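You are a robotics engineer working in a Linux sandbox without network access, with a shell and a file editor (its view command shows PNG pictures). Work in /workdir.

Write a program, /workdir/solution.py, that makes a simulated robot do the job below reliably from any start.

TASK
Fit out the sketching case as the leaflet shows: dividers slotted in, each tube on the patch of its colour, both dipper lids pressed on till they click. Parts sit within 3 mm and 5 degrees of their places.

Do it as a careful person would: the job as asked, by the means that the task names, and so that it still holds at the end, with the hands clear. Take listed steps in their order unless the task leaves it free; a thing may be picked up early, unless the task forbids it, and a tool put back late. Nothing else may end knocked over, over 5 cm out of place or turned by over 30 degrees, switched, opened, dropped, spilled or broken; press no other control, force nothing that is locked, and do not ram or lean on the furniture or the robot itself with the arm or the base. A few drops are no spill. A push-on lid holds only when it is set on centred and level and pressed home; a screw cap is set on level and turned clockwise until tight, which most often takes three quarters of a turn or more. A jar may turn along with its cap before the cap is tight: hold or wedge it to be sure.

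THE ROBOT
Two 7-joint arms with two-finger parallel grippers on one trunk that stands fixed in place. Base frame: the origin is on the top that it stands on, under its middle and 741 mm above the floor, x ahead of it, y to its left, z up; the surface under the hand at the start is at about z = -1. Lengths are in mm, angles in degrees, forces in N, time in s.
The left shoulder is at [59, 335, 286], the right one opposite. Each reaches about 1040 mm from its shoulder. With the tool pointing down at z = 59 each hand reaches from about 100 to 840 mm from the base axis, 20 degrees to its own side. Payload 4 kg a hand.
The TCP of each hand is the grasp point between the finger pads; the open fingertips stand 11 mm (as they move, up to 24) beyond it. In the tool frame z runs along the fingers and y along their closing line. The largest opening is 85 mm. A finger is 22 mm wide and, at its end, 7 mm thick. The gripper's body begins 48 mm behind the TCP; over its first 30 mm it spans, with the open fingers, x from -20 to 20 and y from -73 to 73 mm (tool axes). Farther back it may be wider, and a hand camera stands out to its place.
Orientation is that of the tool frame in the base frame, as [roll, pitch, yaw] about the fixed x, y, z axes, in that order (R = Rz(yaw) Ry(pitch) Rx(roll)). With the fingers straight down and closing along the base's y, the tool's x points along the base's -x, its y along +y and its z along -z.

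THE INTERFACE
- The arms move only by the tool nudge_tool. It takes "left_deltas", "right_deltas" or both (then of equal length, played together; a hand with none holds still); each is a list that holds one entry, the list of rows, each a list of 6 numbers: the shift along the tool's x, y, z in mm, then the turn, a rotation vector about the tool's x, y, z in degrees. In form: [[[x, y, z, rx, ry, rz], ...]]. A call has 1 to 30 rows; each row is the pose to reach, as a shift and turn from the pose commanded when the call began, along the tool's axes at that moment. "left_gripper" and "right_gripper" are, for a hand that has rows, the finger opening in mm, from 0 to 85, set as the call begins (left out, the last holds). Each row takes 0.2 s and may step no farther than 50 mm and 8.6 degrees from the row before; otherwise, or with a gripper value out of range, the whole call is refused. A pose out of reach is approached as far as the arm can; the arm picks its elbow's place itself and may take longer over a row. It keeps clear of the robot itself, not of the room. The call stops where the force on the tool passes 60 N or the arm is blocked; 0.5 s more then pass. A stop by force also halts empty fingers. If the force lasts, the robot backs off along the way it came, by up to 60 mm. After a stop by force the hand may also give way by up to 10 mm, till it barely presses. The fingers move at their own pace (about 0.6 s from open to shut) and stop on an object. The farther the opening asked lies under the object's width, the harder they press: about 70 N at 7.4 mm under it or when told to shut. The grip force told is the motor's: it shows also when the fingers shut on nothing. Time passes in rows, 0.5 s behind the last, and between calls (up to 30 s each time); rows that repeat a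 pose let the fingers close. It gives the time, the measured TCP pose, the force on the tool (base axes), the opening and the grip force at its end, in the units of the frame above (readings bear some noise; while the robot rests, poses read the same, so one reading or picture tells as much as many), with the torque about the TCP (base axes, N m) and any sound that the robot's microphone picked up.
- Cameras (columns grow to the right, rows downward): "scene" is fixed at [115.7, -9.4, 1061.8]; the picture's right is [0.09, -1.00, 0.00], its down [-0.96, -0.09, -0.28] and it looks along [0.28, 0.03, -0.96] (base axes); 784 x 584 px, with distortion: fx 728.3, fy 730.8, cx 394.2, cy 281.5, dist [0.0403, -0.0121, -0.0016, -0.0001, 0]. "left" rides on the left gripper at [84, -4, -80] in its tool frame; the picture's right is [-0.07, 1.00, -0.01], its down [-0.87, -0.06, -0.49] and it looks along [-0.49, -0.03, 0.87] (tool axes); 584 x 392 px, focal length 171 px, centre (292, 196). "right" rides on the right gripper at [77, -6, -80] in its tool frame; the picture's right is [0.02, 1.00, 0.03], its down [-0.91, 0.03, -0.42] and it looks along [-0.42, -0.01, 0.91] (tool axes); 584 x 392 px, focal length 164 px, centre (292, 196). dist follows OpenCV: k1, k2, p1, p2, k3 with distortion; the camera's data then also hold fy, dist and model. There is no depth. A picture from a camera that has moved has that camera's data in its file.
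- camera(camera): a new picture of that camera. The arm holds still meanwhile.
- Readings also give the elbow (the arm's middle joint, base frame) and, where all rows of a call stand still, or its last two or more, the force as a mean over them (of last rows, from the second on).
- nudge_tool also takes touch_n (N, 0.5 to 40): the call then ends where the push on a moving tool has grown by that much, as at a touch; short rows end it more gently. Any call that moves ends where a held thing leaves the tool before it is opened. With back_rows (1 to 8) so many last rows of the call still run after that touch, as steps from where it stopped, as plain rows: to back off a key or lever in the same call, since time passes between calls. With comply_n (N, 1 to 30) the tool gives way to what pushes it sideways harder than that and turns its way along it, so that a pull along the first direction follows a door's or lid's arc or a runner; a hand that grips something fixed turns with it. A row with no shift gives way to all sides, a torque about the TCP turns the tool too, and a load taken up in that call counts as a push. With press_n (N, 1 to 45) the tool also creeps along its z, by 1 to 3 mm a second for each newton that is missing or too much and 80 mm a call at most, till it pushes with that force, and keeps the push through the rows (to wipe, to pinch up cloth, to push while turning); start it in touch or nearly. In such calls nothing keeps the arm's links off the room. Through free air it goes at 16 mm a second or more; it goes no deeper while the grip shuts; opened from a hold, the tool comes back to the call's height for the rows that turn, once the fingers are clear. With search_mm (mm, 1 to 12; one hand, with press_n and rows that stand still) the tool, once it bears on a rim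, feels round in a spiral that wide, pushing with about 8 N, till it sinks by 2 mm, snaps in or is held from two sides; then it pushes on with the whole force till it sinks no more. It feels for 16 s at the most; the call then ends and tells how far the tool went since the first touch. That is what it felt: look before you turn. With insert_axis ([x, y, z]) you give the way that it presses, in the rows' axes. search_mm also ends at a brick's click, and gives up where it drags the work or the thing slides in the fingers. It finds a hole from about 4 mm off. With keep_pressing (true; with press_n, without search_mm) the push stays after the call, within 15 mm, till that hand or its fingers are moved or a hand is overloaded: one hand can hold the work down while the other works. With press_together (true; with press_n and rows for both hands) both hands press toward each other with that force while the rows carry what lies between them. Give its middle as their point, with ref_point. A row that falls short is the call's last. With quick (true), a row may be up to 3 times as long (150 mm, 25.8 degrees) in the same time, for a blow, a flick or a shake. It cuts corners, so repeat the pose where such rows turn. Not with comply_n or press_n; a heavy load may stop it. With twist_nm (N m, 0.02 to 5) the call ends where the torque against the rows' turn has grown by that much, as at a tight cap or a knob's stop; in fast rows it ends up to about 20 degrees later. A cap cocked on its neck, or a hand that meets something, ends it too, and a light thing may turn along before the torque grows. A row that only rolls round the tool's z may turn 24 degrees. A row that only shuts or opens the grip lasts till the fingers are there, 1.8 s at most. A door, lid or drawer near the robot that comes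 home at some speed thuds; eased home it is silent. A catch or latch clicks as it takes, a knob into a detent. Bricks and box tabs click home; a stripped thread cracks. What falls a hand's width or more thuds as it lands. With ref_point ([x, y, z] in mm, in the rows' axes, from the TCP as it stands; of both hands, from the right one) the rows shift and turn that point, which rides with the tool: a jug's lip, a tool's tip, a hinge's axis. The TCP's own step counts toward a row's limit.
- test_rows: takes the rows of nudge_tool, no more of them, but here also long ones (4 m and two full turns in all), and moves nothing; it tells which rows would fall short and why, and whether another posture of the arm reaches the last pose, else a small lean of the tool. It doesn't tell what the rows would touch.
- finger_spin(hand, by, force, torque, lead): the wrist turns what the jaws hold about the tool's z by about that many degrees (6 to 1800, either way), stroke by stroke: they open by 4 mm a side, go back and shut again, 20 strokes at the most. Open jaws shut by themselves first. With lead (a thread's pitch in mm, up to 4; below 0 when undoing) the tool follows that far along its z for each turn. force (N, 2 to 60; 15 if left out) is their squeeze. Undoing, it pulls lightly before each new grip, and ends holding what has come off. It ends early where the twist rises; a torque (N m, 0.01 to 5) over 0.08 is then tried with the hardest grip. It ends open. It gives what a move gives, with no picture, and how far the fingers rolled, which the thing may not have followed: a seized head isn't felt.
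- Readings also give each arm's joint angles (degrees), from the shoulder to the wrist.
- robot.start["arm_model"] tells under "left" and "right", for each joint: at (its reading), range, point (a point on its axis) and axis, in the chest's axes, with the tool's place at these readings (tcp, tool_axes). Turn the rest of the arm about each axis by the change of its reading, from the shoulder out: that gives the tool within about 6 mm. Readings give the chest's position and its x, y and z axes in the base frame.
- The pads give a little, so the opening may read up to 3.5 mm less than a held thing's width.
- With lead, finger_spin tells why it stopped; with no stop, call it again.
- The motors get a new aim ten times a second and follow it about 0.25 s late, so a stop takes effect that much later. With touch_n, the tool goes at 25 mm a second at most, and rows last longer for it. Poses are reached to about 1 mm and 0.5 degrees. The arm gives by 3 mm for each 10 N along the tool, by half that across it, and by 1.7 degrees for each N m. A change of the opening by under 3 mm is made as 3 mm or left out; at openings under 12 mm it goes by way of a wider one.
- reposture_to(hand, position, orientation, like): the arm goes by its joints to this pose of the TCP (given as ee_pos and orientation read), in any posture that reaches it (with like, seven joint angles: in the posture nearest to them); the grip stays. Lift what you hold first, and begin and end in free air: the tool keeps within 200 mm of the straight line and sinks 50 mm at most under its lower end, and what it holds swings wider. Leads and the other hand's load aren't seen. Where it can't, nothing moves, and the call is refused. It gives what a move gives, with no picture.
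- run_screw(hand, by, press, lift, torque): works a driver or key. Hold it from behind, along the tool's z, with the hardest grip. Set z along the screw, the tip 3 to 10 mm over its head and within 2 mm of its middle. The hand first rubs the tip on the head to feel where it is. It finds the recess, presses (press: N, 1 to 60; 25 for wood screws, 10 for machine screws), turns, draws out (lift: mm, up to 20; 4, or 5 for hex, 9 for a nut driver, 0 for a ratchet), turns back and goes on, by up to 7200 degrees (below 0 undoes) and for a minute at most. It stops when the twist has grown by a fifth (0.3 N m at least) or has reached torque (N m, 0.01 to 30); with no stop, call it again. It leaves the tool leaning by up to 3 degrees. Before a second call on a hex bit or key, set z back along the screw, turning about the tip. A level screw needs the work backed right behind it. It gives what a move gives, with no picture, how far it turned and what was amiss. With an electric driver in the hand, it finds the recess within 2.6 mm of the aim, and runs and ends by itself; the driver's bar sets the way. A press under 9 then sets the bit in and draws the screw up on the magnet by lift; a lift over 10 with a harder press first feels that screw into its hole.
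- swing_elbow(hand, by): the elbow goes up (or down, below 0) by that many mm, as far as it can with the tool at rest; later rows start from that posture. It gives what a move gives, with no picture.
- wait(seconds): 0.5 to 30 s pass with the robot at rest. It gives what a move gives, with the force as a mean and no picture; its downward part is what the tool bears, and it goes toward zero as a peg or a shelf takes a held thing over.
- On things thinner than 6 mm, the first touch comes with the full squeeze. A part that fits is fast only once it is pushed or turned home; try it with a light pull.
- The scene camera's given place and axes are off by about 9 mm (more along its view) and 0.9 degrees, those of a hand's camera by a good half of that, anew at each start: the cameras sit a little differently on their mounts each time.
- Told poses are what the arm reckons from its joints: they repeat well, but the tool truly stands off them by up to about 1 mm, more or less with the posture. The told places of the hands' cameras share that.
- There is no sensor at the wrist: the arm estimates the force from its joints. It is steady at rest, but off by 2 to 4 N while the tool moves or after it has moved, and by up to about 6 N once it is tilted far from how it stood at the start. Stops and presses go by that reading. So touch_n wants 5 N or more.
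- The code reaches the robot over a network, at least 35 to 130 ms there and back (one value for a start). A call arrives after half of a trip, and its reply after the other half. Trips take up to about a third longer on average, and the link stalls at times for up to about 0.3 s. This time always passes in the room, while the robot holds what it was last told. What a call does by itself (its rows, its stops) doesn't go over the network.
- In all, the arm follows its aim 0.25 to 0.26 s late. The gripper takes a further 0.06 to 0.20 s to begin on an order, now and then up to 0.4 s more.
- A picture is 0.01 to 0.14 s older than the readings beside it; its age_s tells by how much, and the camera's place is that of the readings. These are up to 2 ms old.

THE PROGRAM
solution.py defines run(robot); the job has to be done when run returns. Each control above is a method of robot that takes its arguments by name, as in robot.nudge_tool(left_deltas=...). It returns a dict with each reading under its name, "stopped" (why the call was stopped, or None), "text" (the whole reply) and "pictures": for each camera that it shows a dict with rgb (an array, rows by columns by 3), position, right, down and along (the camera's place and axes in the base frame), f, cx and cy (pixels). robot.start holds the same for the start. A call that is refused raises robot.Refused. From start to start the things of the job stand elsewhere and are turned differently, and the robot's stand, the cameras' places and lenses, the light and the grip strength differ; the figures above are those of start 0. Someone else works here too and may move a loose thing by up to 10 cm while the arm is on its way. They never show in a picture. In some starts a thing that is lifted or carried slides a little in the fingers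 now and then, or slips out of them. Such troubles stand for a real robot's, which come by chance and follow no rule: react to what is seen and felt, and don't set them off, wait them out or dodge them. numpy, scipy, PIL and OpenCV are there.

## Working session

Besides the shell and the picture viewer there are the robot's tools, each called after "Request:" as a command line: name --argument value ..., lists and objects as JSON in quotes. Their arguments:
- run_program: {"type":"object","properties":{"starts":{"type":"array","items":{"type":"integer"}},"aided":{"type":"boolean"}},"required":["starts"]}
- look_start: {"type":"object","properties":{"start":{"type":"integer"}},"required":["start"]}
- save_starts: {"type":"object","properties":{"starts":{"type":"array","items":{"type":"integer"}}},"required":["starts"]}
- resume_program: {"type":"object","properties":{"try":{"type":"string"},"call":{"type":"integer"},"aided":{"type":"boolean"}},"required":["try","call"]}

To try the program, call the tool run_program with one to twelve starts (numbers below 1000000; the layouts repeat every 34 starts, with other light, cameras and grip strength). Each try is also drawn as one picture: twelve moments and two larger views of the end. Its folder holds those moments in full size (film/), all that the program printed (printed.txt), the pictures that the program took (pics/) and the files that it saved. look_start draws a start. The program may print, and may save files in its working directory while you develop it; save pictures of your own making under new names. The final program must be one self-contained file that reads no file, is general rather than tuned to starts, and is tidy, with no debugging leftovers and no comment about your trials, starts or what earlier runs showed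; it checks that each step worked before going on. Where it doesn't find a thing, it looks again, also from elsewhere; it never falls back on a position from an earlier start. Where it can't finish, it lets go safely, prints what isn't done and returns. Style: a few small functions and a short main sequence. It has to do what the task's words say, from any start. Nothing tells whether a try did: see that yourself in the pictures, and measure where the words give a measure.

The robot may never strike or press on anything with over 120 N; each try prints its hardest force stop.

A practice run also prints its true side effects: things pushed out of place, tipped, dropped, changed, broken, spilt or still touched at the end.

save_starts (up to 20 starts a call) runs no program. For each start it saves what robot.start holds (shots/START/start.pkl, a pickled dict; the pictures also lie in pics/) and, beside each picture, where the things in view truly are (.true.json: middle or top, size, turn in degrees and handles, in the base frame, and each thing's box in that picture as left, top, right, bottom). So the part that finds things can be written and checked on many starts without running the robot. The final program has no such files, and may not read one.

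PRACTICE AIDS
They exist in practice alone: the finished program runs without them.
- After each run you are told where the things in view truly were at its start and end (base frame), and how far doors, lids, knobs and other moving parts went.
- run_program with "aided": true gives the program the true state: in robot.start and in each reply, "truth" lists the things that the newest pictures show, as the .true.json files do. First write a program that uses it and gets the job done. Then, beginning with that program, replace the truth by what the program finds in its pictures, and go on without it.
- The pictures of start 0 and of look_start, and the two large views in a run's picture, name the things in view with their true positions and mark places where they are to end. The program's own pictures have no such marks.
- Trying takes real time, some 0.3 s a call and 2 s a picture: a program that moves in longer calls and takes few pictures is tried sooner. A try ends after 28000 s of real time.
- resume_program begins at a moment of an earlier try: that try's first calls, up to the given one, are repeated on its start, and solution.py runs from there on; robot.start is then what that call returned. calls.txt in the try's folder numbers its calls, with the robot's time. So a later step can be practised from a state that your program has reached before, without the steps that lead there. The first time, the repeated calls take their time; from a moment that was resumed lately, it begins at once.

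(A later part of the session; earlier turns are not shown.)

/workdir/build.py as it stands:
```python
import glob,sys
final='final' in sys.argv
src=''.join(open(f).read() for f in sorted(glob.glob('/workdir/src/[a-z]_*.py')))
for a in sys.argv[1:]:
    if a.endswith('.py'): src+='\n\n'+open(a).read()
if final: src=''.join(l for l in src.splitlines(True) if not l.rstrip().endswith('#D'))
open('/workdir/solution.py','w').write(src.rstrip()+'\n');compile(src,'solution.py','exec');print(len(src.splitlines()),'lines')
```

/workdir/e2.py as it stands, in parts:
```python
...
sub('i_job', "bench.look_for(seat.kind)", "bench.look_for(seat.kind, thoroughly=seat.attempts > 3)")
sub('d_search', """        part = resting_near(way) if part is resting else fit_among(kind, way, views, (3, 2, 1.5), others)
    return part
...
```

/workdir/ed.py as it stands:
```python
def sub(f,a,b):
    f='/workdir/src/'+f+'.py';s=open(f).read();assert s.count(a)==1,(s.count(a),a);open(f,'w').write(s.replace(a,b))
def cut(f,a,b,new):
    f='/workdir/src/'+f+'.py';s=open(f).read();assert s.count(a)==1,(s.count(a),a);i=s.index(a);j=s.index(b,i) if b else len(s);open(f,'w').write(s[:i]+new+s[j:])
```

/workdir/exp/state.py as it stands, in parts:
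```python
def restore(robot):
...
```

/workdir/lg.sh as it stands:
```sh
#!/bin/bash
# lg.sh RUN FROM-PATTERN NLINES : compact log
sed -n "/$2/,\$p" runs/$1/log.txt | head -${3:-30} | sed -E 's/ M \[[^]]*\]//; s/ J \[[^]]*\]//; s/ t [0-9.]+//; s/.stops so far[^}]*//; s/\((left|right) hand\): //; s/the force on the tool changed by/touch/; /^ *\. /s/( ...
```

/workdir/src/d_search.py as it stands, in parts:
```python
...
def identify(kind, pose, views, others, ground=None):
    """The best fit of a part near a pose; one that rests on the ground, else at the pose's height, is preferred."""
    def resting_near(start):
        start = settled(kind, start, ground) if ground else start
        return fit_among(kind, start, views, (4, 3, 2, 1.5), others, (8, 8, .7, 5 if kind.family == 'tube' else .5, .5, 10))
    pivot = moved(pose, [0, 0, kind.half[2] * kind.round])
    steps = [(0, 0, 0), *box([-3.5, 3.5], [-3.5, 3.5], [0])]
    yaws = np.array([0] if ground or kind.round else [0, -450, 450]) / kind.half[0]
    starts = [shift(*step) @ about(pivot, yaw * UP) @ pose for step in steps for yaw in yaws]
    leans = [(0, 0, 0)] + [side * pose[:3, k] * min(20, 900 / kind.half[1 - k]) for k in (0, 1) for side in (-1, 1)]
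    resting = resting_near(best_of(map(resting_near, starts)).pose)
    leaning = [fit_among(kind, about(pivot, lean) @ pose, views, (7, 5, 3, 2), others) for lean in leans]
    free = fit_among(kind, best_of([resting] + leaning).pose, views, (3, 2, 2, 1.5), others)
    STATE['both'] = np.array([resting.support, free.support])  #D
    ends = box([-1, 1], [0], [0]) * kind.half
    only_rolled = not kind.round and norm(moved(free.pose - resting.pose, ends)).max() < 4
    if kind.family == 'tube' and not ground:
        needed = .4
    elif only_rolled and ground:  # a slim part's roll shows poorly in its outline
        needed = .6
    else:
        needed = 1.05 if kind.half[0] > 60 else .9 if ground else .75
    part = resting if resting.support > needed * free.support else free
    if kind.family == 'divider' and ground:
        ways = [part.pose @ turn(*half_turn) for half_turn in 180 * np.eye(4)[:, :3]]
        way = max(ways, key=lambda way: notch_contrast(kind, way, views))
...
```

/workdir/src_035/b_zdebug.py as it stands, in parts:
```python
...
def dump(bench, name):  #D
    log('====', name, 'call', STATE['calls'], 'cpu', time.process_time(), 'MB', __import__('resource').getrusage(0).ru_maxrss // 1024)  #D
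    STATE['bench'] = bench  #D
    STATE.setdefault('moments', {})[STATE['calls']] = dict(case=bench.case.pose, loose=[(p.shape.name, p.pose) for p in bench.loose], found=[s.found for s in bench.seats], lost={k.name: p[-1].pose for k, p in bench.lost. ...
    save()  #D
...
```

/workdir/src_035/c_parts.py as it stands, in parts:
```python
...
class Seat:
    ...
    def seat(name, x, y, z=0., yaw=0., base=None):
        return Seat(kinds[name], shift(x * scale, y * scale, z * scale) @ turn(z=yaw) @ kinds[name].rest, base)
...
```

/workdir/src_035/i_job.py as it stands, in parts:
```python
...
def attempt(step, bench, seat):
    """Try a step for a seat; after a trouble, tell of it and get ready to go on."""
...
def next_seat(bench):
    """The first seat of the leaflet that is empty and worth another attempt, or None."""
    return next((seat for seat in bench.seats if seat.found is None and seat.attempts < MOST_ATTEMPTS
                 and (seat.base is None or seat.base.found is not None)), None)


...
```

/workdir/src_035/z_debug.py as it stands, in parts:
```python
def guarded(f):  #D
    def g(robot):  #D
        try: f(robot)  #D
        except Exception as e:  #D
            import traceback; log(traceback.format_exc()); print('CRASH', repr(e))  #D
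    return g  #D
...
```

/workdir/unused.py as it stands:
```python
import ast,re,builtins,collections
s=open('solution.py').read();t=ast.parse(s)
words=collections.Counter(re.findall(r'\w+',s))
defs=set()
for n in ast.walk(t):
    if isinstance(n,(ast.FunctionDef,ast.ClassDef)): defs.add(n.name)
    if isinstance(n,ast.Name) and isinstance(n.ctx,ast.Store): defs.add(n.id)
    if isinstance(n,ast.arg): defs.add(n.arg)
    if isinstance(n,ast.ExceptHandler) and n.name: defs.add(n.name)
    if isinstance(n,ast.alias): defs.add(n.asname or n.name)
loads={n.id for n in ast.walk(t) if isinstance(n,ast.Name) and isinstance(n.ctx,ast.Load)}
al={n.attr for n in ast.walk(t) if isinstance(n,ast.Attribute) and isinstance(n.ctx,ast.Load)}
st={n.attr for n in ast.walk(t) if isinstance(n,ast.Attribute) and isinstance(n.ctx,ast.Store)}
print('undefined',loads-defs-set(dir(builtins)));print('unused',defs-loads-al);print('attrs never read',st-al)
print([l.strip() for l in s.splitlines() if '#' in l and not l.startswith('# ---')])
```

```bash
cd /workdir && cat > e4.py <<'E'
from ed import *
sub('d_search', "    yaws = np.array([0] if ground or kind.round else [0, -450, 450]) / kind.half[0]\n", "    tube_in_cell = kind.family == 'tube' and not ground\n    yaws = (0, -10, 10) if tube_in_cell else (0,)\n")
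sub('d_search', "    if kind.family == 'tube' and not ground:\n", "    if tube_in_cell:\n")
E
python3 e4.py && python3 mkresume.py 036_start334 270 && cat > exp/one.py <<'E'
def run(robot):
    b=restore(robot);dump(b,'x');seat=next_seat(b);attempt(revisit,b,seat);print(seat.found is not None)
run=guarded(run)
E
python3 build.py exp/state.py exp/one.py; ./lg.sh 036_start334 "^gripped white tube" 24 170 | grep -v "^case\|picture"
```

```text
state of call 270
1997 lines
gripped white tube 0.3 37.8
 . 254 r [ 90.0 -267.4 43.0] az -99.5 [ 1.5 -2.4] F [ 0.2 -1.4 -1.9] w 14.8 37.6  
 . 255 r [ 89.8 -267.7 97.6] az -99.5 [ 1.0 -2.4 ] F [ 0.9 -2. 0.5] w 14.8 37.3  
hold [ 0.33 0.48 -0.29 0.01 0.17 0.12] 0.71 slid [ 0.69 0.79 1.58 -0.1 3.99 -0.12] 0.8 w 0.3 37.3
truehold white tube [-0.81 0.68 -4.81] tilt 8 9.65
 . 257 r [ 74.6 -228.8 104.7] az 40.5 [-0.5 -7.4 ] F [ 1.8 -1.6 0.7] w 14.8 37.8  
 . 258 r [ 53.5 -185.6 114.9] az -179.5 [ -0.1 -12.8] F [ 2. -0.8 0.3] w 14.8 37.5  
 . 259 r [ 88.6 -103.1 114.5] az -179.5 [ -0.1 -12.7] F [ 1.1 -2.5 -1.5] w 14.8 37.1  
hold [ 0.05 -0.17 -0.16 0. 0.21 0.06] 0.69 slid [0.39 0. 1.64 0.01 3.82 0.11] 0.86 w 0.3 37.1
truehold white tube [-0.08 -1.05 -5.21] tilt 13 20.82
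 . 261 r [ 89.3 -103.2 84.7] az -179.0 [ 0.1 -13.1 ] F [ 2.4 -0.3 0.6] w 14.8 37.5  
hold [ 0.16 -0.1 0.09 0. 0.05 0.04] 0.69 slid [0.47 0.06 1.87 0.01 3.43 0.01] 0.88 w 0.3 37.5
truehold white tube [-0.18 -1.37 -5.41] tilt 14 21.03
 . 263 r [ 90.0 -102.8 50.4] az -179.0 [ -0.2 -12.4] F [ 2.3 -0.8 -0.3] w 14.8 37.5  
down white tube [ -0.73 0.86 9.48 -0.18 -11.8 1.42] short 0.14
 . 264 r [ 90.1 -102.8 50.5] az -179.0 [ -0.2 -12.4] F [ 1.7 -0.4 0.3] w 26.5 0.0  
 . 265 r [ 90.2 -102.9 84.9] az -179.0 [ -0.2 -12.4] F [-0.1 -0.4 -0.8] w 26.5 0.2  
 . 267 r [ 95.1 -168.0 94.5] az -178.8 [0.3 0.0] F [ 2.1 -0.8 -0.2] w 26.5 0.0  
```

```bash
cd /workdir && ls && tail -30 solution.py && ls runs | tail -15
```

```text
boards.pkl
build.py
cal0.pkl
cal1.pkl
cal2.pkl
coarse.pkl
e1.py
e2.py
e3.py
e4.py
ed.py
exp
found.pkl
found2.pkl
geo.py
lg.sh
lib.py
mkdrops.py
mkover.py
mkresume.py
mont.py
p1.py
p2.py
p3.py
p4.py
p5.py
p6.py
p7.py
p8.py
p9.py
pics
rep.pkl
runs
seatdata.py
shots
show.py
sight.pkl
solution.py
src
src_014
src_018
src_022
src_023
src_027
src_029
src_033
src_035
start0
sum.py
t1.py
t10.py
t11.py
t12.py
t13.py
t14.py
t15.py
t16.py
t17.py
t18.py
t19.py
t2.py
t20.py
t21.py
t22.py
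t23.py
t24.py
t25.py
t26.py
t27.py
t28.py
t29.py
t3.py
t30.py
t31.py
t32.py
t33.py
t34.py
t35.py
t36.py
t37.py
t38.py
t39.py
t4.py
t40.py
t41.py
t42.py
t43.py
t44.py
t45.py
t46.py
t47.py
t48.py
t49.py
t5.py
t50.py
t51.py
t52.py
t53.py
t54.py
t55.py
t56.py
t57.py
t58.py
t59.py
t6.py
t60.py
t61.py
t62.py
t63.py
t64.py
t65.py
t66.py
t67.py
t68.py
t69.py
t7.py
t70.py
t71.py
t72.py
t73.py
t74.py
t75.py
t76.py
t77.py
t78.py
t79.py
t8.py
t80.py
t81.py
t82.py
t83.py
t84.py
t9.py
t_cal.py
t_coarse.py
t_ortho.py
t_show.py
tab.py
tubes.pkl
tubeseat.pkl
unused.py
v
        recover(bench)
    undone = [seat.kind.name for seat in bench.seats or leaflet(1) if seat.found is None]
    print('Not done: ' + ', '.join(undone) if undone else 'The case is fitted out.')
def guarded(f):  #D
    def g(robot):  #D
        try: f(robot)  #D
        except Exception as e:  #D
            import traceback; log(traceback.format_exc()); print('CRASH', repr(e))  #D
    return g  #D
run = guarded(run)  #D



def restore(robot):
    import base64
    S=pickle.loads(base64.b64decode('gASVUhkAAAAAAAB9lCiMBW1vZGVslH2UKIwEbGVmdJR9lCiMAmF0lF2UKEfAMkeuFHrhSEdAM1HrhR64UkfASZcKPXCj10dAWNPXCj1wpEdAMBHrhR64UkdAUUR64UeuFEdAYd0euFHrhWWMBXJhbmdllF2UKF2UKEfAZeAAAAAAAEdAZeAAAAAAAGVdlChHwF+AAAAAAABHQF+AAAAAAABlXZQoR8Bl4AAAAAAAR0Bl4AAAAAAAZV2UKEdAAAAAAAAAAEdAYiAAAAAAAGVdlChHwGXgAAAAAABHQGXgAAAAAABlXZQoR8BdQAAAAAAAR0BdQAAAAAAAZV2UKEfAZeAAAAAAAEdAZeAAAAAAAGVljAVwb2ludJRdlChdlChHQE4AAAAAAABHQHSgAAAAAABHwGAJmZmZmZplXZQoR0BNJmZmZmZmR0B08ZmZmZmaRwAAAAAAAAAAZV2UKEdAXpmZmZmZmkdAdrAAAAAAAEdAaNMzMzMzM2VdlChHQGcpmZmZmZpHQHe4AAAAAABHQHjszMzMzM1lXZQoR0B1FMzMzMzNR0BwDMzMzMzNR0B0XmZmZmZmZV2UKEdAegGZmZmZmkdAaJzMzMzMzUdAcgGZmZmZmmVdlChHQHoAAAAAAABHQGiczMzMzM1HQF4mZmZmZmZlZYwEYXhpc5RdlChdlChHAAAAAAAAAABHAAAAAAAAAABHv/AAAAAAAABlXZQoR7/UEgW8AaNuRz/uYx+KCQLeRwAAAAAAAAAAZV2UKEc/1Bo24uscQ0c/uowVTJhfB0c/7jLKV6eGwmVdlChHP+ANG3F1jiJHP+ps9B8hLXdHv9B+KCQLeANlXZQoRz/n08NhE0BPR7/iCqZML4N7R7/W3gDRtxdZZV2UKEc/41MmF8G9pUc/6YHX2/SH/Uc/TX2/SH/LkmVdlChHP0BiTdLxqfxHP0bwBo24usdHv/AAAAAAAABlZYwGc2xpZGVzlF2UKImJiYmJiYlljAN0Y3CUXZQoR0B6AZmZmZmaR0BooAAAAAAAR8A1ZmZmZmZmZYwJdG9vbF9heGVzlF2UKF2UKEe/8AAAAAAAAEc/UgW8AaNuL0e/QGJN0vGp/GVdlChHP1IFvAGjbi9HP/AAAAAAAABHP0bwBo24usdlXZQoRz9AYk3S8an8Rz9G8AaNuLrHR7/wAAAAAAAAZWV1jAVyaWdodJR9lChoBV2UKEdAHrhR64UeuEdAOFcKPXCj10fAQCo9cKPXCkdAVhhR64UeuEdAKwo9cKPXCkdAUceuFHrhSEdAYT5mZmZmZmVoB12UKF2UKEfAZeAAAAAAAEdAZeAAAA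AAAGVdlChHwF+AAAAAAABHQF+AAAAAAABlXZQoR8Bl4AAAAAAAR0Bl4AAAAAAAZV2UKEdAAAAAAAAAAEdAYiAAAAAAAGVdlChHwGXgAAAAAABHQGXgAAAAAABlXZQoR8BdQAAAAAAAR0BdQAAAAAAAZV2UKEfAZeAAAAAAAEdAZeAAAAAAAGVlaBBdlChdlChHQE4AAAAAAABHwHSgAAAAAABHwGAJmZmZmZplXZQoR0BOWZmZmZmaR8B09MzMzMzNRwAAAAAAAAAAZV2UKEdAYnAAAAAAAEfAdKGZmZmZmkdAZ/ZmZmZmZmVdlChHQGy2ZmZmZmZHwHOYAAAAAABHQHgMzMzMzM1lXZQoR0B3RMzMzMzNR8BmDMzMzMzNR0Bz8AAAAAAAZV2UKEdAe+szMzMzM0fAW0ZmZmZmZkdAcczMzMzMzWVdlChHQHvszMzMzM1HwFtAAAAAAABHQF1ZmZmZmZplZWgZXZQoXZQoRwAAAAAAAAAARwAAAAAAAAAARz/wAAAAAAAAZV2UKEe/wR0U47zTW0c/77ZFocrAg0cAAAAAAAAAAGVdlChHv9ok3S8an75Hv6w2ETQE6ktHv+0nuy/sVtZlXZQoR7/jEMspXp4bRz/otq59Vmz0Rz/MNhE0BOpLZV2UKEe/5n1WbPQfIUe/5EtdzGPxQUc/1KIznA6+4GVdlChHv+VyR0U47zVHP+fAGjbi6xxHv0o24uscQy1lXZQoR79W8AaNuLrHR78qNuLrHEMtRz/wAAAAAAAAZWVoIl2UKImJiYmJiYllaCRdlChHQHvwAAAAAABHwFs5mZmZmZpHwDizMzMzMzNlaCZdlChdlChHv/AAAAAAAABHv0BiTdLxqfxHv1bwBo24usdlXZQoR79AYk3S8an8Rz/wAAAAAAAARz8qNuLrHEMtZV2UKEc/VvAGjbi6x0c/Kjbi6xxDLUe/8AAAAAAAAGVldXWMBWNoZXN0lF2UKEeAAAAAAAAAAEc/uZmZmZmZmkdAcdszMzMzM2WMBXNjYWxllIwWbnVtcHkuX2NvcmUubXVsdGlhcnJheZSMBnNjYWxhcpSTlIwFbnVtcHmUjAVkdHlwZZSTlIwCZjiUiYiHlFKUKEsDjAE8lE5OTkr/////Sv////9LAHSUYkMIgyaDUApt7z+UhpRSlIwFYm9hcmSUaE+MDF9yZWNvbnN0cnVjdJSTlGhSjAduZGFycmF5lJOUSwCFlEMBYpSHlFKUKEsBSwRLBIaUaFSMAmY4lImIh5RSlChLA2hYTk5OSv////9K/////0sAdJRiiUOAAIkGZ57h7z+lwP/y9wa2PwAAAAAAAAAAVIeyBhryfkClwP/y9wa2vwCJBmee4e8/AAAAAAAAAADG2IiRfh0iQAAAAAAAAAAAAAAAAAAAAAAAAAAAAADwPzdEIc4x3SVAAAAAAAAAAAAAAAAAAAAAAAAAAAAAAAAAAAAAAAAA8D+UdJRijARjYXNllGhfaGFLAIWUaGOHlFKUKEsBSwRLBIaUaGmJQ4CTm63FzePvPxT9eYyTOLU/JKmA0LPgRr8hZ34d9/B+QMhKj8aFOLW/Ql0lFM3j7z9z2qkLMI5SP/sQzYHGVyFA4yUKRhLgST+cAa2TGItRv4cu2ST+/+8/Z5rOyNWUJUAAAAAAAAAAAAAAAAAAAAAAAAAAAAAAAAAAAAAAAADwP5R0lGKMBGxlbnOUfZQojARsZWZ0lGhfaGFLAIWUaGOHlFKUKEsBSwRLBIaUaGmJQ4CU34Dh/P/vP+AZtB3nPlw/l0pvUZFNCr8pMkn2MHrqP7V/E4PZP1y/A43njeP/7z+baslEfyF0vw1zepf6Kd2/0b32hUHcBT9YwtCGlCF0PzW2RKvm/+8/tixuIjaFIkAAAAAAAAAAAAAAAAAAAAAAAAAAAAAAAAAAAAAAAADwP5R0lGJoX2hhSwCFlGhjh5RSlChLAUsDhZRoVIwCZjSUiYiHlFKUKEsDaFhOTk5K/////0r/////SwB0lGKJQwypq10/D8BzPwx+fz+UdJRihpSMBXJpZ2h0lGhfaGFLAIWUaGOHlFKUKEsBSwRLBIaUaGmJQ4BS4nax7//vP+TV+TXMd2c/YG77MHUzZr9t2UPKQMv4PyO9mXPUime/Q5Qkkev/7z/zHGTMCXNrvw6HUAVbuQPA8w3mkUUfZj/t5QodUYNrPwoWkYbs/+8/EW7+R8XaJcAAAAAAAAAAAAAAAAAAAAAAAAAAAAAAAAAAAAAAAADwP5R0lGJoX2hhSwCFlGhjh5RSlChLAUsDhZRog4lDDOL3dj+m8mc/teF0P5R0lGKGlHWMBWxvb3NllF2UKIwKZ3JlZW4gdHViZZRoX2hhSwCFlGhjh5RSlChLAUsESwSGlGhpiU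OAzGmaDses0z9QqbD+Gh/uP75xQo852sG/lypCKKqpfEC7EgPvQBXuv7KjFkIortQ/15uX0e/Ruz8Va6F5ZoB0wBaUfVq03MI/CP7i3XQDuT+ztrQA737vP5l/lMmVrSxAAAAAAAAAAAAAAAAAAAAAAAAAAAAAAAAAAAAAAAAA8D+UdJRihpSMCWJsdWUgdHViZZRoX2hhSwCFlGhjh5RSlChLAUsESwSGlGhpiUOAtSL6faUI6r9TZWNJ8CLhP8/spBV+Ac2/UGGqHuyUcEB/OZYcXlDiv2kfxMLOzem/5alYPeEUwz8SUEst0ihuwAYHC7WUV7q/XxtPb+cP0D80CKjM4czuP4454GZYYSJAAAAAAAAAAAAAAAAAAAAAAAAAAAAAAAAAAAAAAAAA8D+UdJRihpSMCHJlZCB0dWJllGhfaGFLAIWUaGOHlFKUKEsBSwRLBIaUaGmJQ4BvT5hqP/biv8CfYm46dOm/mhQ323FEwD/5x4CkLb2EQPDkBbxM/ug/OGopBv1j47/gh5bM01LDv3IjCXBmFHPAq1sQ+1w6yT80XgE5GBWEP83DONboXu8/lmHXM43fEkAAAAAAAAAAAAAAAAAAAAAAAAAAAAAAAAAAAAAAAADwP5R0lGKGlIwLeWVsbG93IHR1YmWUaF9oYUsAhZRoY4eUUpQoSwFLBEsEhpRoaYlDgHu3Q6p6XNa/QPMlsVJ67b+xMmqXfu3FP2yU/vmfDXhAgFq/Mvie7T8q74QPOojXvygPNdlc2ba/jSB6qcg5csAlmh8BMJbCP4Wj/FdLTsA/BQsg/bVl7z9rSqOBgnQtQAAAAAAAAAAAAAAAAAAAAAAAAAAAAAAAAAAAAAAAAPA/lHSUYoaUjANsaWSUaF9oYUsAhZRoY4eUUpQoSwFLBEsEhpRoaYlDgOPWQ0Rx4e8/1A9XTYUEtj+l+anfScN8v4BQ22YppnJAvQSDZPYFtr8d9RdgmOHvP0AEv6CUsme/5+671ZvaW8BQJI6yE6N7P8HLKTPbjmw/V4+nhMP/7z8ufqqhzYYnQAAAAAAAAAAAAAAAAAAAAAAAAAAAAAAAAAAAAAAAAPA/lHSUYoaUaLhoX2hhSwCFlGhjh5RSlChLAUsESwSGlGhpiUOAQUy9kYXh7z+OxIYUiwa2P/0yHTSIXHS/h/sCh3CReEDUGNGrYAe2v4HxqC2X4e8/jeT7Ahy2Y78RnT36CPVkwLVHqxAbcHM/5xymt2kkZz8Ujl0E4P/vP1OWeaAuDidAAAAAAAAAAAAAAAAAAAAAAAAAAAAAAAAAAAAAAAAA8D+UdJRihpSMBHNvYXCUaF9oYUsAhZRoY4eUUpQoSwFLBEsEhpRoaYlDgBJd1u+a4e8/jRPEQ+wGtj/wwRUuQkRevzrVRlK7TYNASiD6AAYHtr+rCnGhneHvP4EXdPHaJkm/Ui+Zw8XPZMDmMmKtghJdP+gK05tbRE4/UtnGzfv/7z+6xuwbqsYxQAAAAAAAAAAAAAAAAAAAAAAAAAAAAAAAAAAAAAAAAPA/lHSUYoaUjAR0YXBllGhfaGFLAIWUaGOHlFKUKEsBSwRLBIaUaGmJQ4DuOAZrlOHvPwxjOL+4BrY/puPYUVEUar+kYRkTbap0QBsSpc8nB7a/Bz99qJnh7z9c1Bs9F2tgv5S4IYZtQHTAlBt/guiRaD+s5U4+9ZliPzM5NSnx/+8/ofAwAwEIMUAAAAAAAAAAAAAAAAAAAAAAAAAAAAAAAAAAAAAAAADwP5R0lGKGlIwGc3BvbmdllGhfaGFLAIWUaGOHlFKUKEsBSwRLBIaUaGmJQ4DmefMRbNrvP+GV83gyOrU/rjZBV1pvqL9TCWZRwomCQEfkmyxU/re/6Rwz8fQ/7j9/MmhYyf7Tv8zlgZSt2XjAkBqJ+FKrkz8M4rZElzDUP4ItX08ZXO4/Gjp9+YxkKkAAAAAAAAAAAAAAAAAAAAAAAAAAAAAAAAAAAAAAAADwP5R0lGKGlIwFYnJ1c2iUaF9oYUsAhZRoY4eUUpQoSwFLBEsEhpRoaYlDgOE4fTHXQ7i/FhzGzPra7z/FvjX/N7Z3v75S0PWiEnZA0OFpLuna779QwRClSka4v9GAyd7J53q/YmoTtH99c0CDSEl7QQh9vziLTDHgDXU/8dwwna//7z8ENb3ktTY0QAAAAAAAAAAAAAAAAAAAAAAAAAAAAAAAAAAAAAAAAPA/lHSUYoaUaN9oX2hhSwCFlGhjh5RSlChLAUsESwSGlGhpiUOAmj2LuaXstT8mFxtQ4+Hvv/ixgSPhjl4/PYWMRrEWeUB7O3fMJuDvP2OeAXv57bU/1vNNHTkLlT8oXBYxRTRzQAGNpMJNIZW/YOzcac2nGT/nJit2Qf7vP5KtirkbjzNAAAAAAA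AAAAAAAAAAAAAAAAAAAAAAAAAAAAAAAAAA8D+UdJRihpSMBmRpcHBlcpRoX2hhSwCFlGhjh5RSlChLAUsESwSGlGhpiUOAg8BpjZzh7z805Dl+4wa2P17xUWRu+1a/o419TFtLfkCVs/MwCAe2v7gAI5ib4e8/Al/PpNDpWb/i2DTOc1ZmwMJFWiDQqlQ/lf3wAXLLWz+bb1FQ+//vPyIRcvHttzVAAAAAAAAAAAAAAAAAAAAAAAAAAAAAAAAAAAAAAAAA8D+UdJRihpRo7mhfaGFLAIWUaGOHlFKUKEsBSwRLBIaUaGmJQ4DzCde7luHvP94Z2iwZB7Y/N6cbg+WWZb+AJ6AkvpeBQFvu0HXBBra/Xnmcn5rh7z+PfkyA7a9gP82fDouzWWzAFjxEg/jxZj/1SPsyEIldvxcjuV30/+8/bhsFiL6gNUAAAAAAAAAAAAAAAAAAAAAAAAAAAAAAAAAAAAAAAADwP5R0lGKGlGWMBWZvdW5klF2UKGhfaGFLAIWUaGOHlFKUKEsBSwRLBIaUaGmJQ4Bzxtm1ydNwP86ArGHr/u+/1oO6RigXkD8ArFxHI+/wPzQcGkXu/+8/1rFSlCnWcD8ayC42AFAdPwAMHFuD+cc/I0qJUsUeJ7+/KHKIABeQP5YVbBH9/u8/QFKrnh+fJ0AAAAAAAAAAAAAAAAAAAAAAAAAAAAAAAAAAAAAAAADwP5R0lGJoX2hhSwCFlGhjh5RSlChLAUsESwSGlGhpiUOA6QMwRnI1NL/yJW21zP/vv+YjbVyAnny/YHZlQdEeSsAoUu4o///vP2Kbt43Q0jO/SLQLFN6aS7+AfkjIyvDWP4Wx/i33iEs/LOirV8WefL8FSnAQzP/vP9Vs83GPKCdAAAAAAAAAAAAAAAAAAAAAAAAAAAAAAAAAAAAAAAAA8D+UdJRiaF9oYUsAhZRoY4eUUpQoSwFLBEsEhpRoaYlDgHwfVGD3/+8/0n8VCSl7Zz+MXDTTVNYXv5BP7YziIzpA0f6DuoF8Z7+J/TG0sv/vP7V+BPr8koC/PuwQLchPU8B+C3I2Y8ERP2MoKoAbk4A/i+B8ULv/7z9kuQse7i4nQAAAAAAAAAAAAAAAAAAAAAAAAAAAAAAAAAAAAAAAAPA/lHSUYmhfaGFLAIWUaGOHlFKUKEsBSwRLBIaUaGmJQ4Ar8r6B+v/vP0VnmQcHrGI/YT+DoWxXK79wzKKRzGw5QFIRv1dvqmK/5hhZL+3/7z+GC0aczkBtP6wEbC1UKDrAazPI/XdoLD9lOvBpyj9tv3QXUpXy/+8/1SCfuTUyJ0AAAAAAAAAAAAAAAAAAAAAAAAAAAAAAAAAAAAAAAADwP5R0lGJoX2hhSwCFlGhjh5RSlChLAUsESwSGlGhpiUOA71XnI///7z8UEfEFrpAzP+5LyBMjA0y/QMCekbS1OECMLVrf6hczv11Y2si1/+8/WAELphw4gT92lpXNbCU6QK1fkHLwF0w/6JcCwvo3gb9wyHUbtf/vP/f81Hob6iZAAAAAAAAAAAAAAAAAAAAAAAAAAAAAAAAAAAAAAAAA8D+UdJRiaF9oYUsAhZRoY4eUUpQoSwFLBEsEhpRoaYlDgAa+1Yj9/+8/MeCsS25zQr8FD1J+Kl5XP2DjWuZ9qDlAoGq5qGD0Qj8ZibpVhf/vP98wwcBrHoa/UNN0fTA7U0BK/J8eT0RXv04k4MfYHoY/gRl3jYP/7z9a03PapHwnQAAAAAAAAAAAAAAAAAAAAAAAAAAAAAAAAAAAAAAAAPA/lHSUYk5OTk5OTk5OTk5OTk5OZYwEbG9zdJR9lCiMDGxvbmcgZGl2aWRlcpRoX2hhSwCFlGhjh5RSlChLAUsESwSGlGhpiUOAoGmxn6zh7z9U8aULXgG2P3T08Xkh3FG/4BInrbPmgEBQV2m2lgG2v0oslOCf4e8/qNZnExs3bb/qM1EsuVNqQJqN6s/Jikk/UDZT6+7fbT+A9eJq8f/vP12MDOSABzlAAAAAAAAAAAAAAAAAAAAAAAAAAAAAAAAAAAAAAAAA8D+UdJRijA1zaG9ydCBkaXZpZGVylGhfaGFLAIWUaGOHlFKUKEsBSwRLBIaUaGmJQ4Ab7+7qauLvP/Rnwi9ZurU/eZZHwtE1Yz+se0OuEk+BQLr+/L5GurW/Th/UkHDi7z/Sm2QRYX9Cv/pA6OJ413ZA2iYdXo2IY79jSCz1adE3P7pbU+b5/+8/TF1piZgJOEAAAAAAAAAAAAAAAAAAAAAAAAAAAAAAAAAAAAAAAADwP5R0lGKMCndoaXRlIHR1YmWUaF9oYUsAhZRoY4eUUpQoSwFLBEsEhpRoaYlDgBwzXf0GKNA/fUvFry/07r/3v8drSNSYP+cnGFbxOIFA6vMVeJOI7j9RBn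2bNlLPP+25wpkzDca/Oeb847A+c8AlAxhiOpLEP8Cdvz9uDrE/ZwaFQhKD7z9hQ9Rlqb0rQAAAAAAAAAAAAAAAAAAAAAAAAAAAAAAAAAAAAAAAAPA/lHSUYnV1Lg=='))
    robot.start['arm_model']=S['model'];robot.start['chest position']=S['chest']
    b=Bench.__new__(Bench);b.arms=l,r=Arm(robot,'left'),Arm(robot,'right');l.partner,r.partner=r,l
    b.scale=sc=S['scale'];b.set_board(S['board']);b.case=Thing(Shape(empty_case(),sc),S['case']);b.ground=Thing(Shape(GROUND,sc),b.board);b.seats=leaflet(sc)
    b.K=K={x.kind.name:x.kind for x in b.seats};b.loose=[Thing(K[n],p) for n,p in S.get('loose',())]
    for x,f in zip(b.seats,S.get('found',())): x.found=f
    b.rack_arm,b.open_arm=(l,r) if b.board[0,0]>0 else (r,l);b.lost=collections.defaultdict(list,{K[n]:[Thing(K[n],p)] for n,p in S.get('lost',{}).items()});b.failed_grasps=[];b.overviews=[]
    for a in b.arms: a.lens.mount,a.lens.balance=S['lens'][a.name]
    STATE['calls']=0
    return b


def run(robot):
    b=restore(robot);dump(b,'x');seat=next_seat(b);attempt(revisit,b,seat);print(seat.found is not None)
run=guarded(run)
034_start166
034_start169
035_start161
036_start307
036_start308
036_start314
036_start315
036_start317
036_start318
036_start319
036_start321
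036_start326
036_start329
036_start330
036_start334
```

Request:
resume_program --try "036_start334" --call 270 --aided true

```text
start 334: the program ran to its end; ended at 489 s after 21 calls; force stops 0; side effects: none; picture: runs/037_start334/film.png
truly, at the start (base frame, mm): long divider middle [537.0, 175.0, 25.0], turned 175.0 degrees; long divider middle [540.0, 210.0, 25.0], turned 175.0 degrees; short divider middle [544.0, 249.0, 25.0], turned -5.0 degrees; short divider middle [547.0, 288.0, 25.0], turned 175.0 degrees; short divider middle [550.0, 326.0, 25.0], turned 175.0 degrees; short divider middle [553.0, 365.0, 25.0], turned -5.0 degrees; yellow gouache tube middle [385.0, -290.0, 18.0], turned 22.0 degrees; red gouache tube middle [662.0, -305.0, 9.0], turned 38.0 degrees; blue gouache tube middle [263.0, -241.0, 13.0], turned 124.0 degrees; green gouache tube middle [458.0, -328.0, 18.0], turned -161.0 degrees; white gouache tube middle [551.0, -307.0, 18.0], turned -14.0 degrees; water dipper middle [485.0, -179.0, 22.0], turned 140.0 degrees; travel brush middle [401.0, 307.0, 20.0], turned 85.0 degrees; water dipper middle [563.0, -226.0, 22.0], turned -95.0 degrees; travel brush middle [352.0, 311.0, 20.0], turned -95.0 degrees; round sponge middle [592.0, -398.0, 13.0]
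truly, at the end (base frame, mm): long divider middle [496.0, 8.0, 23.0], turned -95.0 degrees; long divider middle [443.0, 13.0, 23.0], turned 85.0 degrees; short divider middle [514.0, -70.0, 23.0], turned -5.0 degrees; short divider middle [518.0, -20.0, 23.0], turned -5.0 degrees; short divider middle [522.0, 32.0, 23.0], turned -5.0 degrees; short divider middle [526.0, 83.0, 23.0], turned -5.0 degrees; yellow gouache tube middle [385.0, -290.0, 18.0], turned 22.0 degrees; red gouache tube middle [663.0, -305.0, 9.0], turned 37.0 degrees; blue gouache tube middle [263.0, -241.0, 13.0], turned 124.0 degrees; green gouache tube middle [458.0, -328.0, 18.0], turned -161.0 degrees; white gouache tube middle [540.0, -98.0, 24.0], turned -95.0 degrees; water dipper middle [485.0, -179.0, 22.0], turned 140.0 degrees; travel brush middle [401.0, 307.0, 20.0], turned 85.0 degrees; water dipper middle [563.0, -226.0, 22.0], turned -95.0 degrees; travel brush middle [352.0, 311.0, 20.0], turned -95.0 degrees; round sponge middle [592.0, -398.0, 13.0]
True
```

```bash
cd /workdir && rm -rf src_037 && cp -r src src_037 && python3 build.py final && python3 unused.py && wc -l solution.py && grep -n "#D\|truth\|pickle\|open(" solution.py | head; tail -25 solution.py
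```

```text
1884 lines
undefined set()
unused {'_', 'run'}
attrs never read set()
['HUES = {  # hue, its tolerance, least saturation, greatest saturation', "# The case's frame lies in the middle of its floor, x away from the handle, y toward the yellow patch.", 'GRIPS = {  # squeeze below the width, height of the fingertips, places along the part (best first), rolls', 'PRESSES = {  # where the fingertips bear on a part, if not shut on its middle: along it, height, lean, opening', "self.rest, self.heel = self.resting(slope), 6 * (self.family == 'tube')  # a tube heels over to either side", 'NEARNESS = 2e-6, 2e-5  # solid angles of a square mm at which a view counts not at all, and in full', "elif only_rolled and ground:  # a slim part's roll shows poorly in its outline", '[45, 0, -185, 45], [92, -4, -92, 26]], float)  # balls round the wrist and camera: x, y, z, radius', 'LINK_RADII = 62, 61, 60, 59, 62, 76, 58, 52, 50, 49, 52  # from the shoulder to the wrist', 'JOINT_STIFFNESS, TOOL_GIVE = 1.28e6, .3  # N mm per radian, mm per N', "if not self.held and 'left the tool' in (self.stopped or ''):  # the fingers had only borne on something", "(-70, -330, 90), (-190, -310, 90), (-200, -180, 90), (-190, -50, 90)]  # x, y, the camera's side", 'SEEN_WELL, SURE = .3, .55  # supports', 'with contextlib.suppress(Trouble):  # the other arm may have to make way first', "return False  # they stand upright only there; elsewhere the board's edge may look like one", 'HOVER, LET_GO = 55, 3  # height from which a part is looked at; least opening beyond its width to let it go', 'BACK_OFF = 70  # how far a hand draws back from the other one', 'REGRASP = 38  # the cost of setting a part aside to take it anew, where each mm that it has to drop costs 1', "offset = np.eye(4)  # between the two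 arms' reckonings", "SLIDE_SHARES = {'tube': (1.1, .78), 'sponge': 1.6}  # of the way to go: a tube rolls on sideways, a sponge springs back", 'miss[2] -= np.clip(miss[2], -1, 1.5)  # within what the pictures can tell of heights', 'if seat.kind.heel:  # its top and its underside lie to either side of its axis', "way[0] += .6 * (seat.kind.family == 'tube')  # it slips back down its own slope"]
1884 solution.py
def next_seat(bench):
    """The first seat of the leaflet that is empty and worth another attempt, or None."""
    return next((seat for seat in bench.seats if seat.found is None and seat.attempts < MOST_ATTEMPTS
                 and (seat.base is None or seat.base.found is not None)), None)


def fill_seats(bench):
    while seat := next_seat(bench):
        attempt(fill, bench, seat)


def run(robot):
    bench = Bench(robot)
    try:
        bench.take_stock()
        fill_seats(bench)
        for seat in doubtful_seats(bench):
            attempt(revisit, bench, seat)
        fill_seats(bench)
        bench.park_both()
    except Trouble as trouble:
        print(f'Cannot go on: {trouble}')
        recover(bench)
    undone = [seat.kind.name for seat in bench.seats or leaflet(1) if seat.found is None]
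    print('Not done: ' + ', '.join(undone) if undone else 'The case is fitted out.')
```

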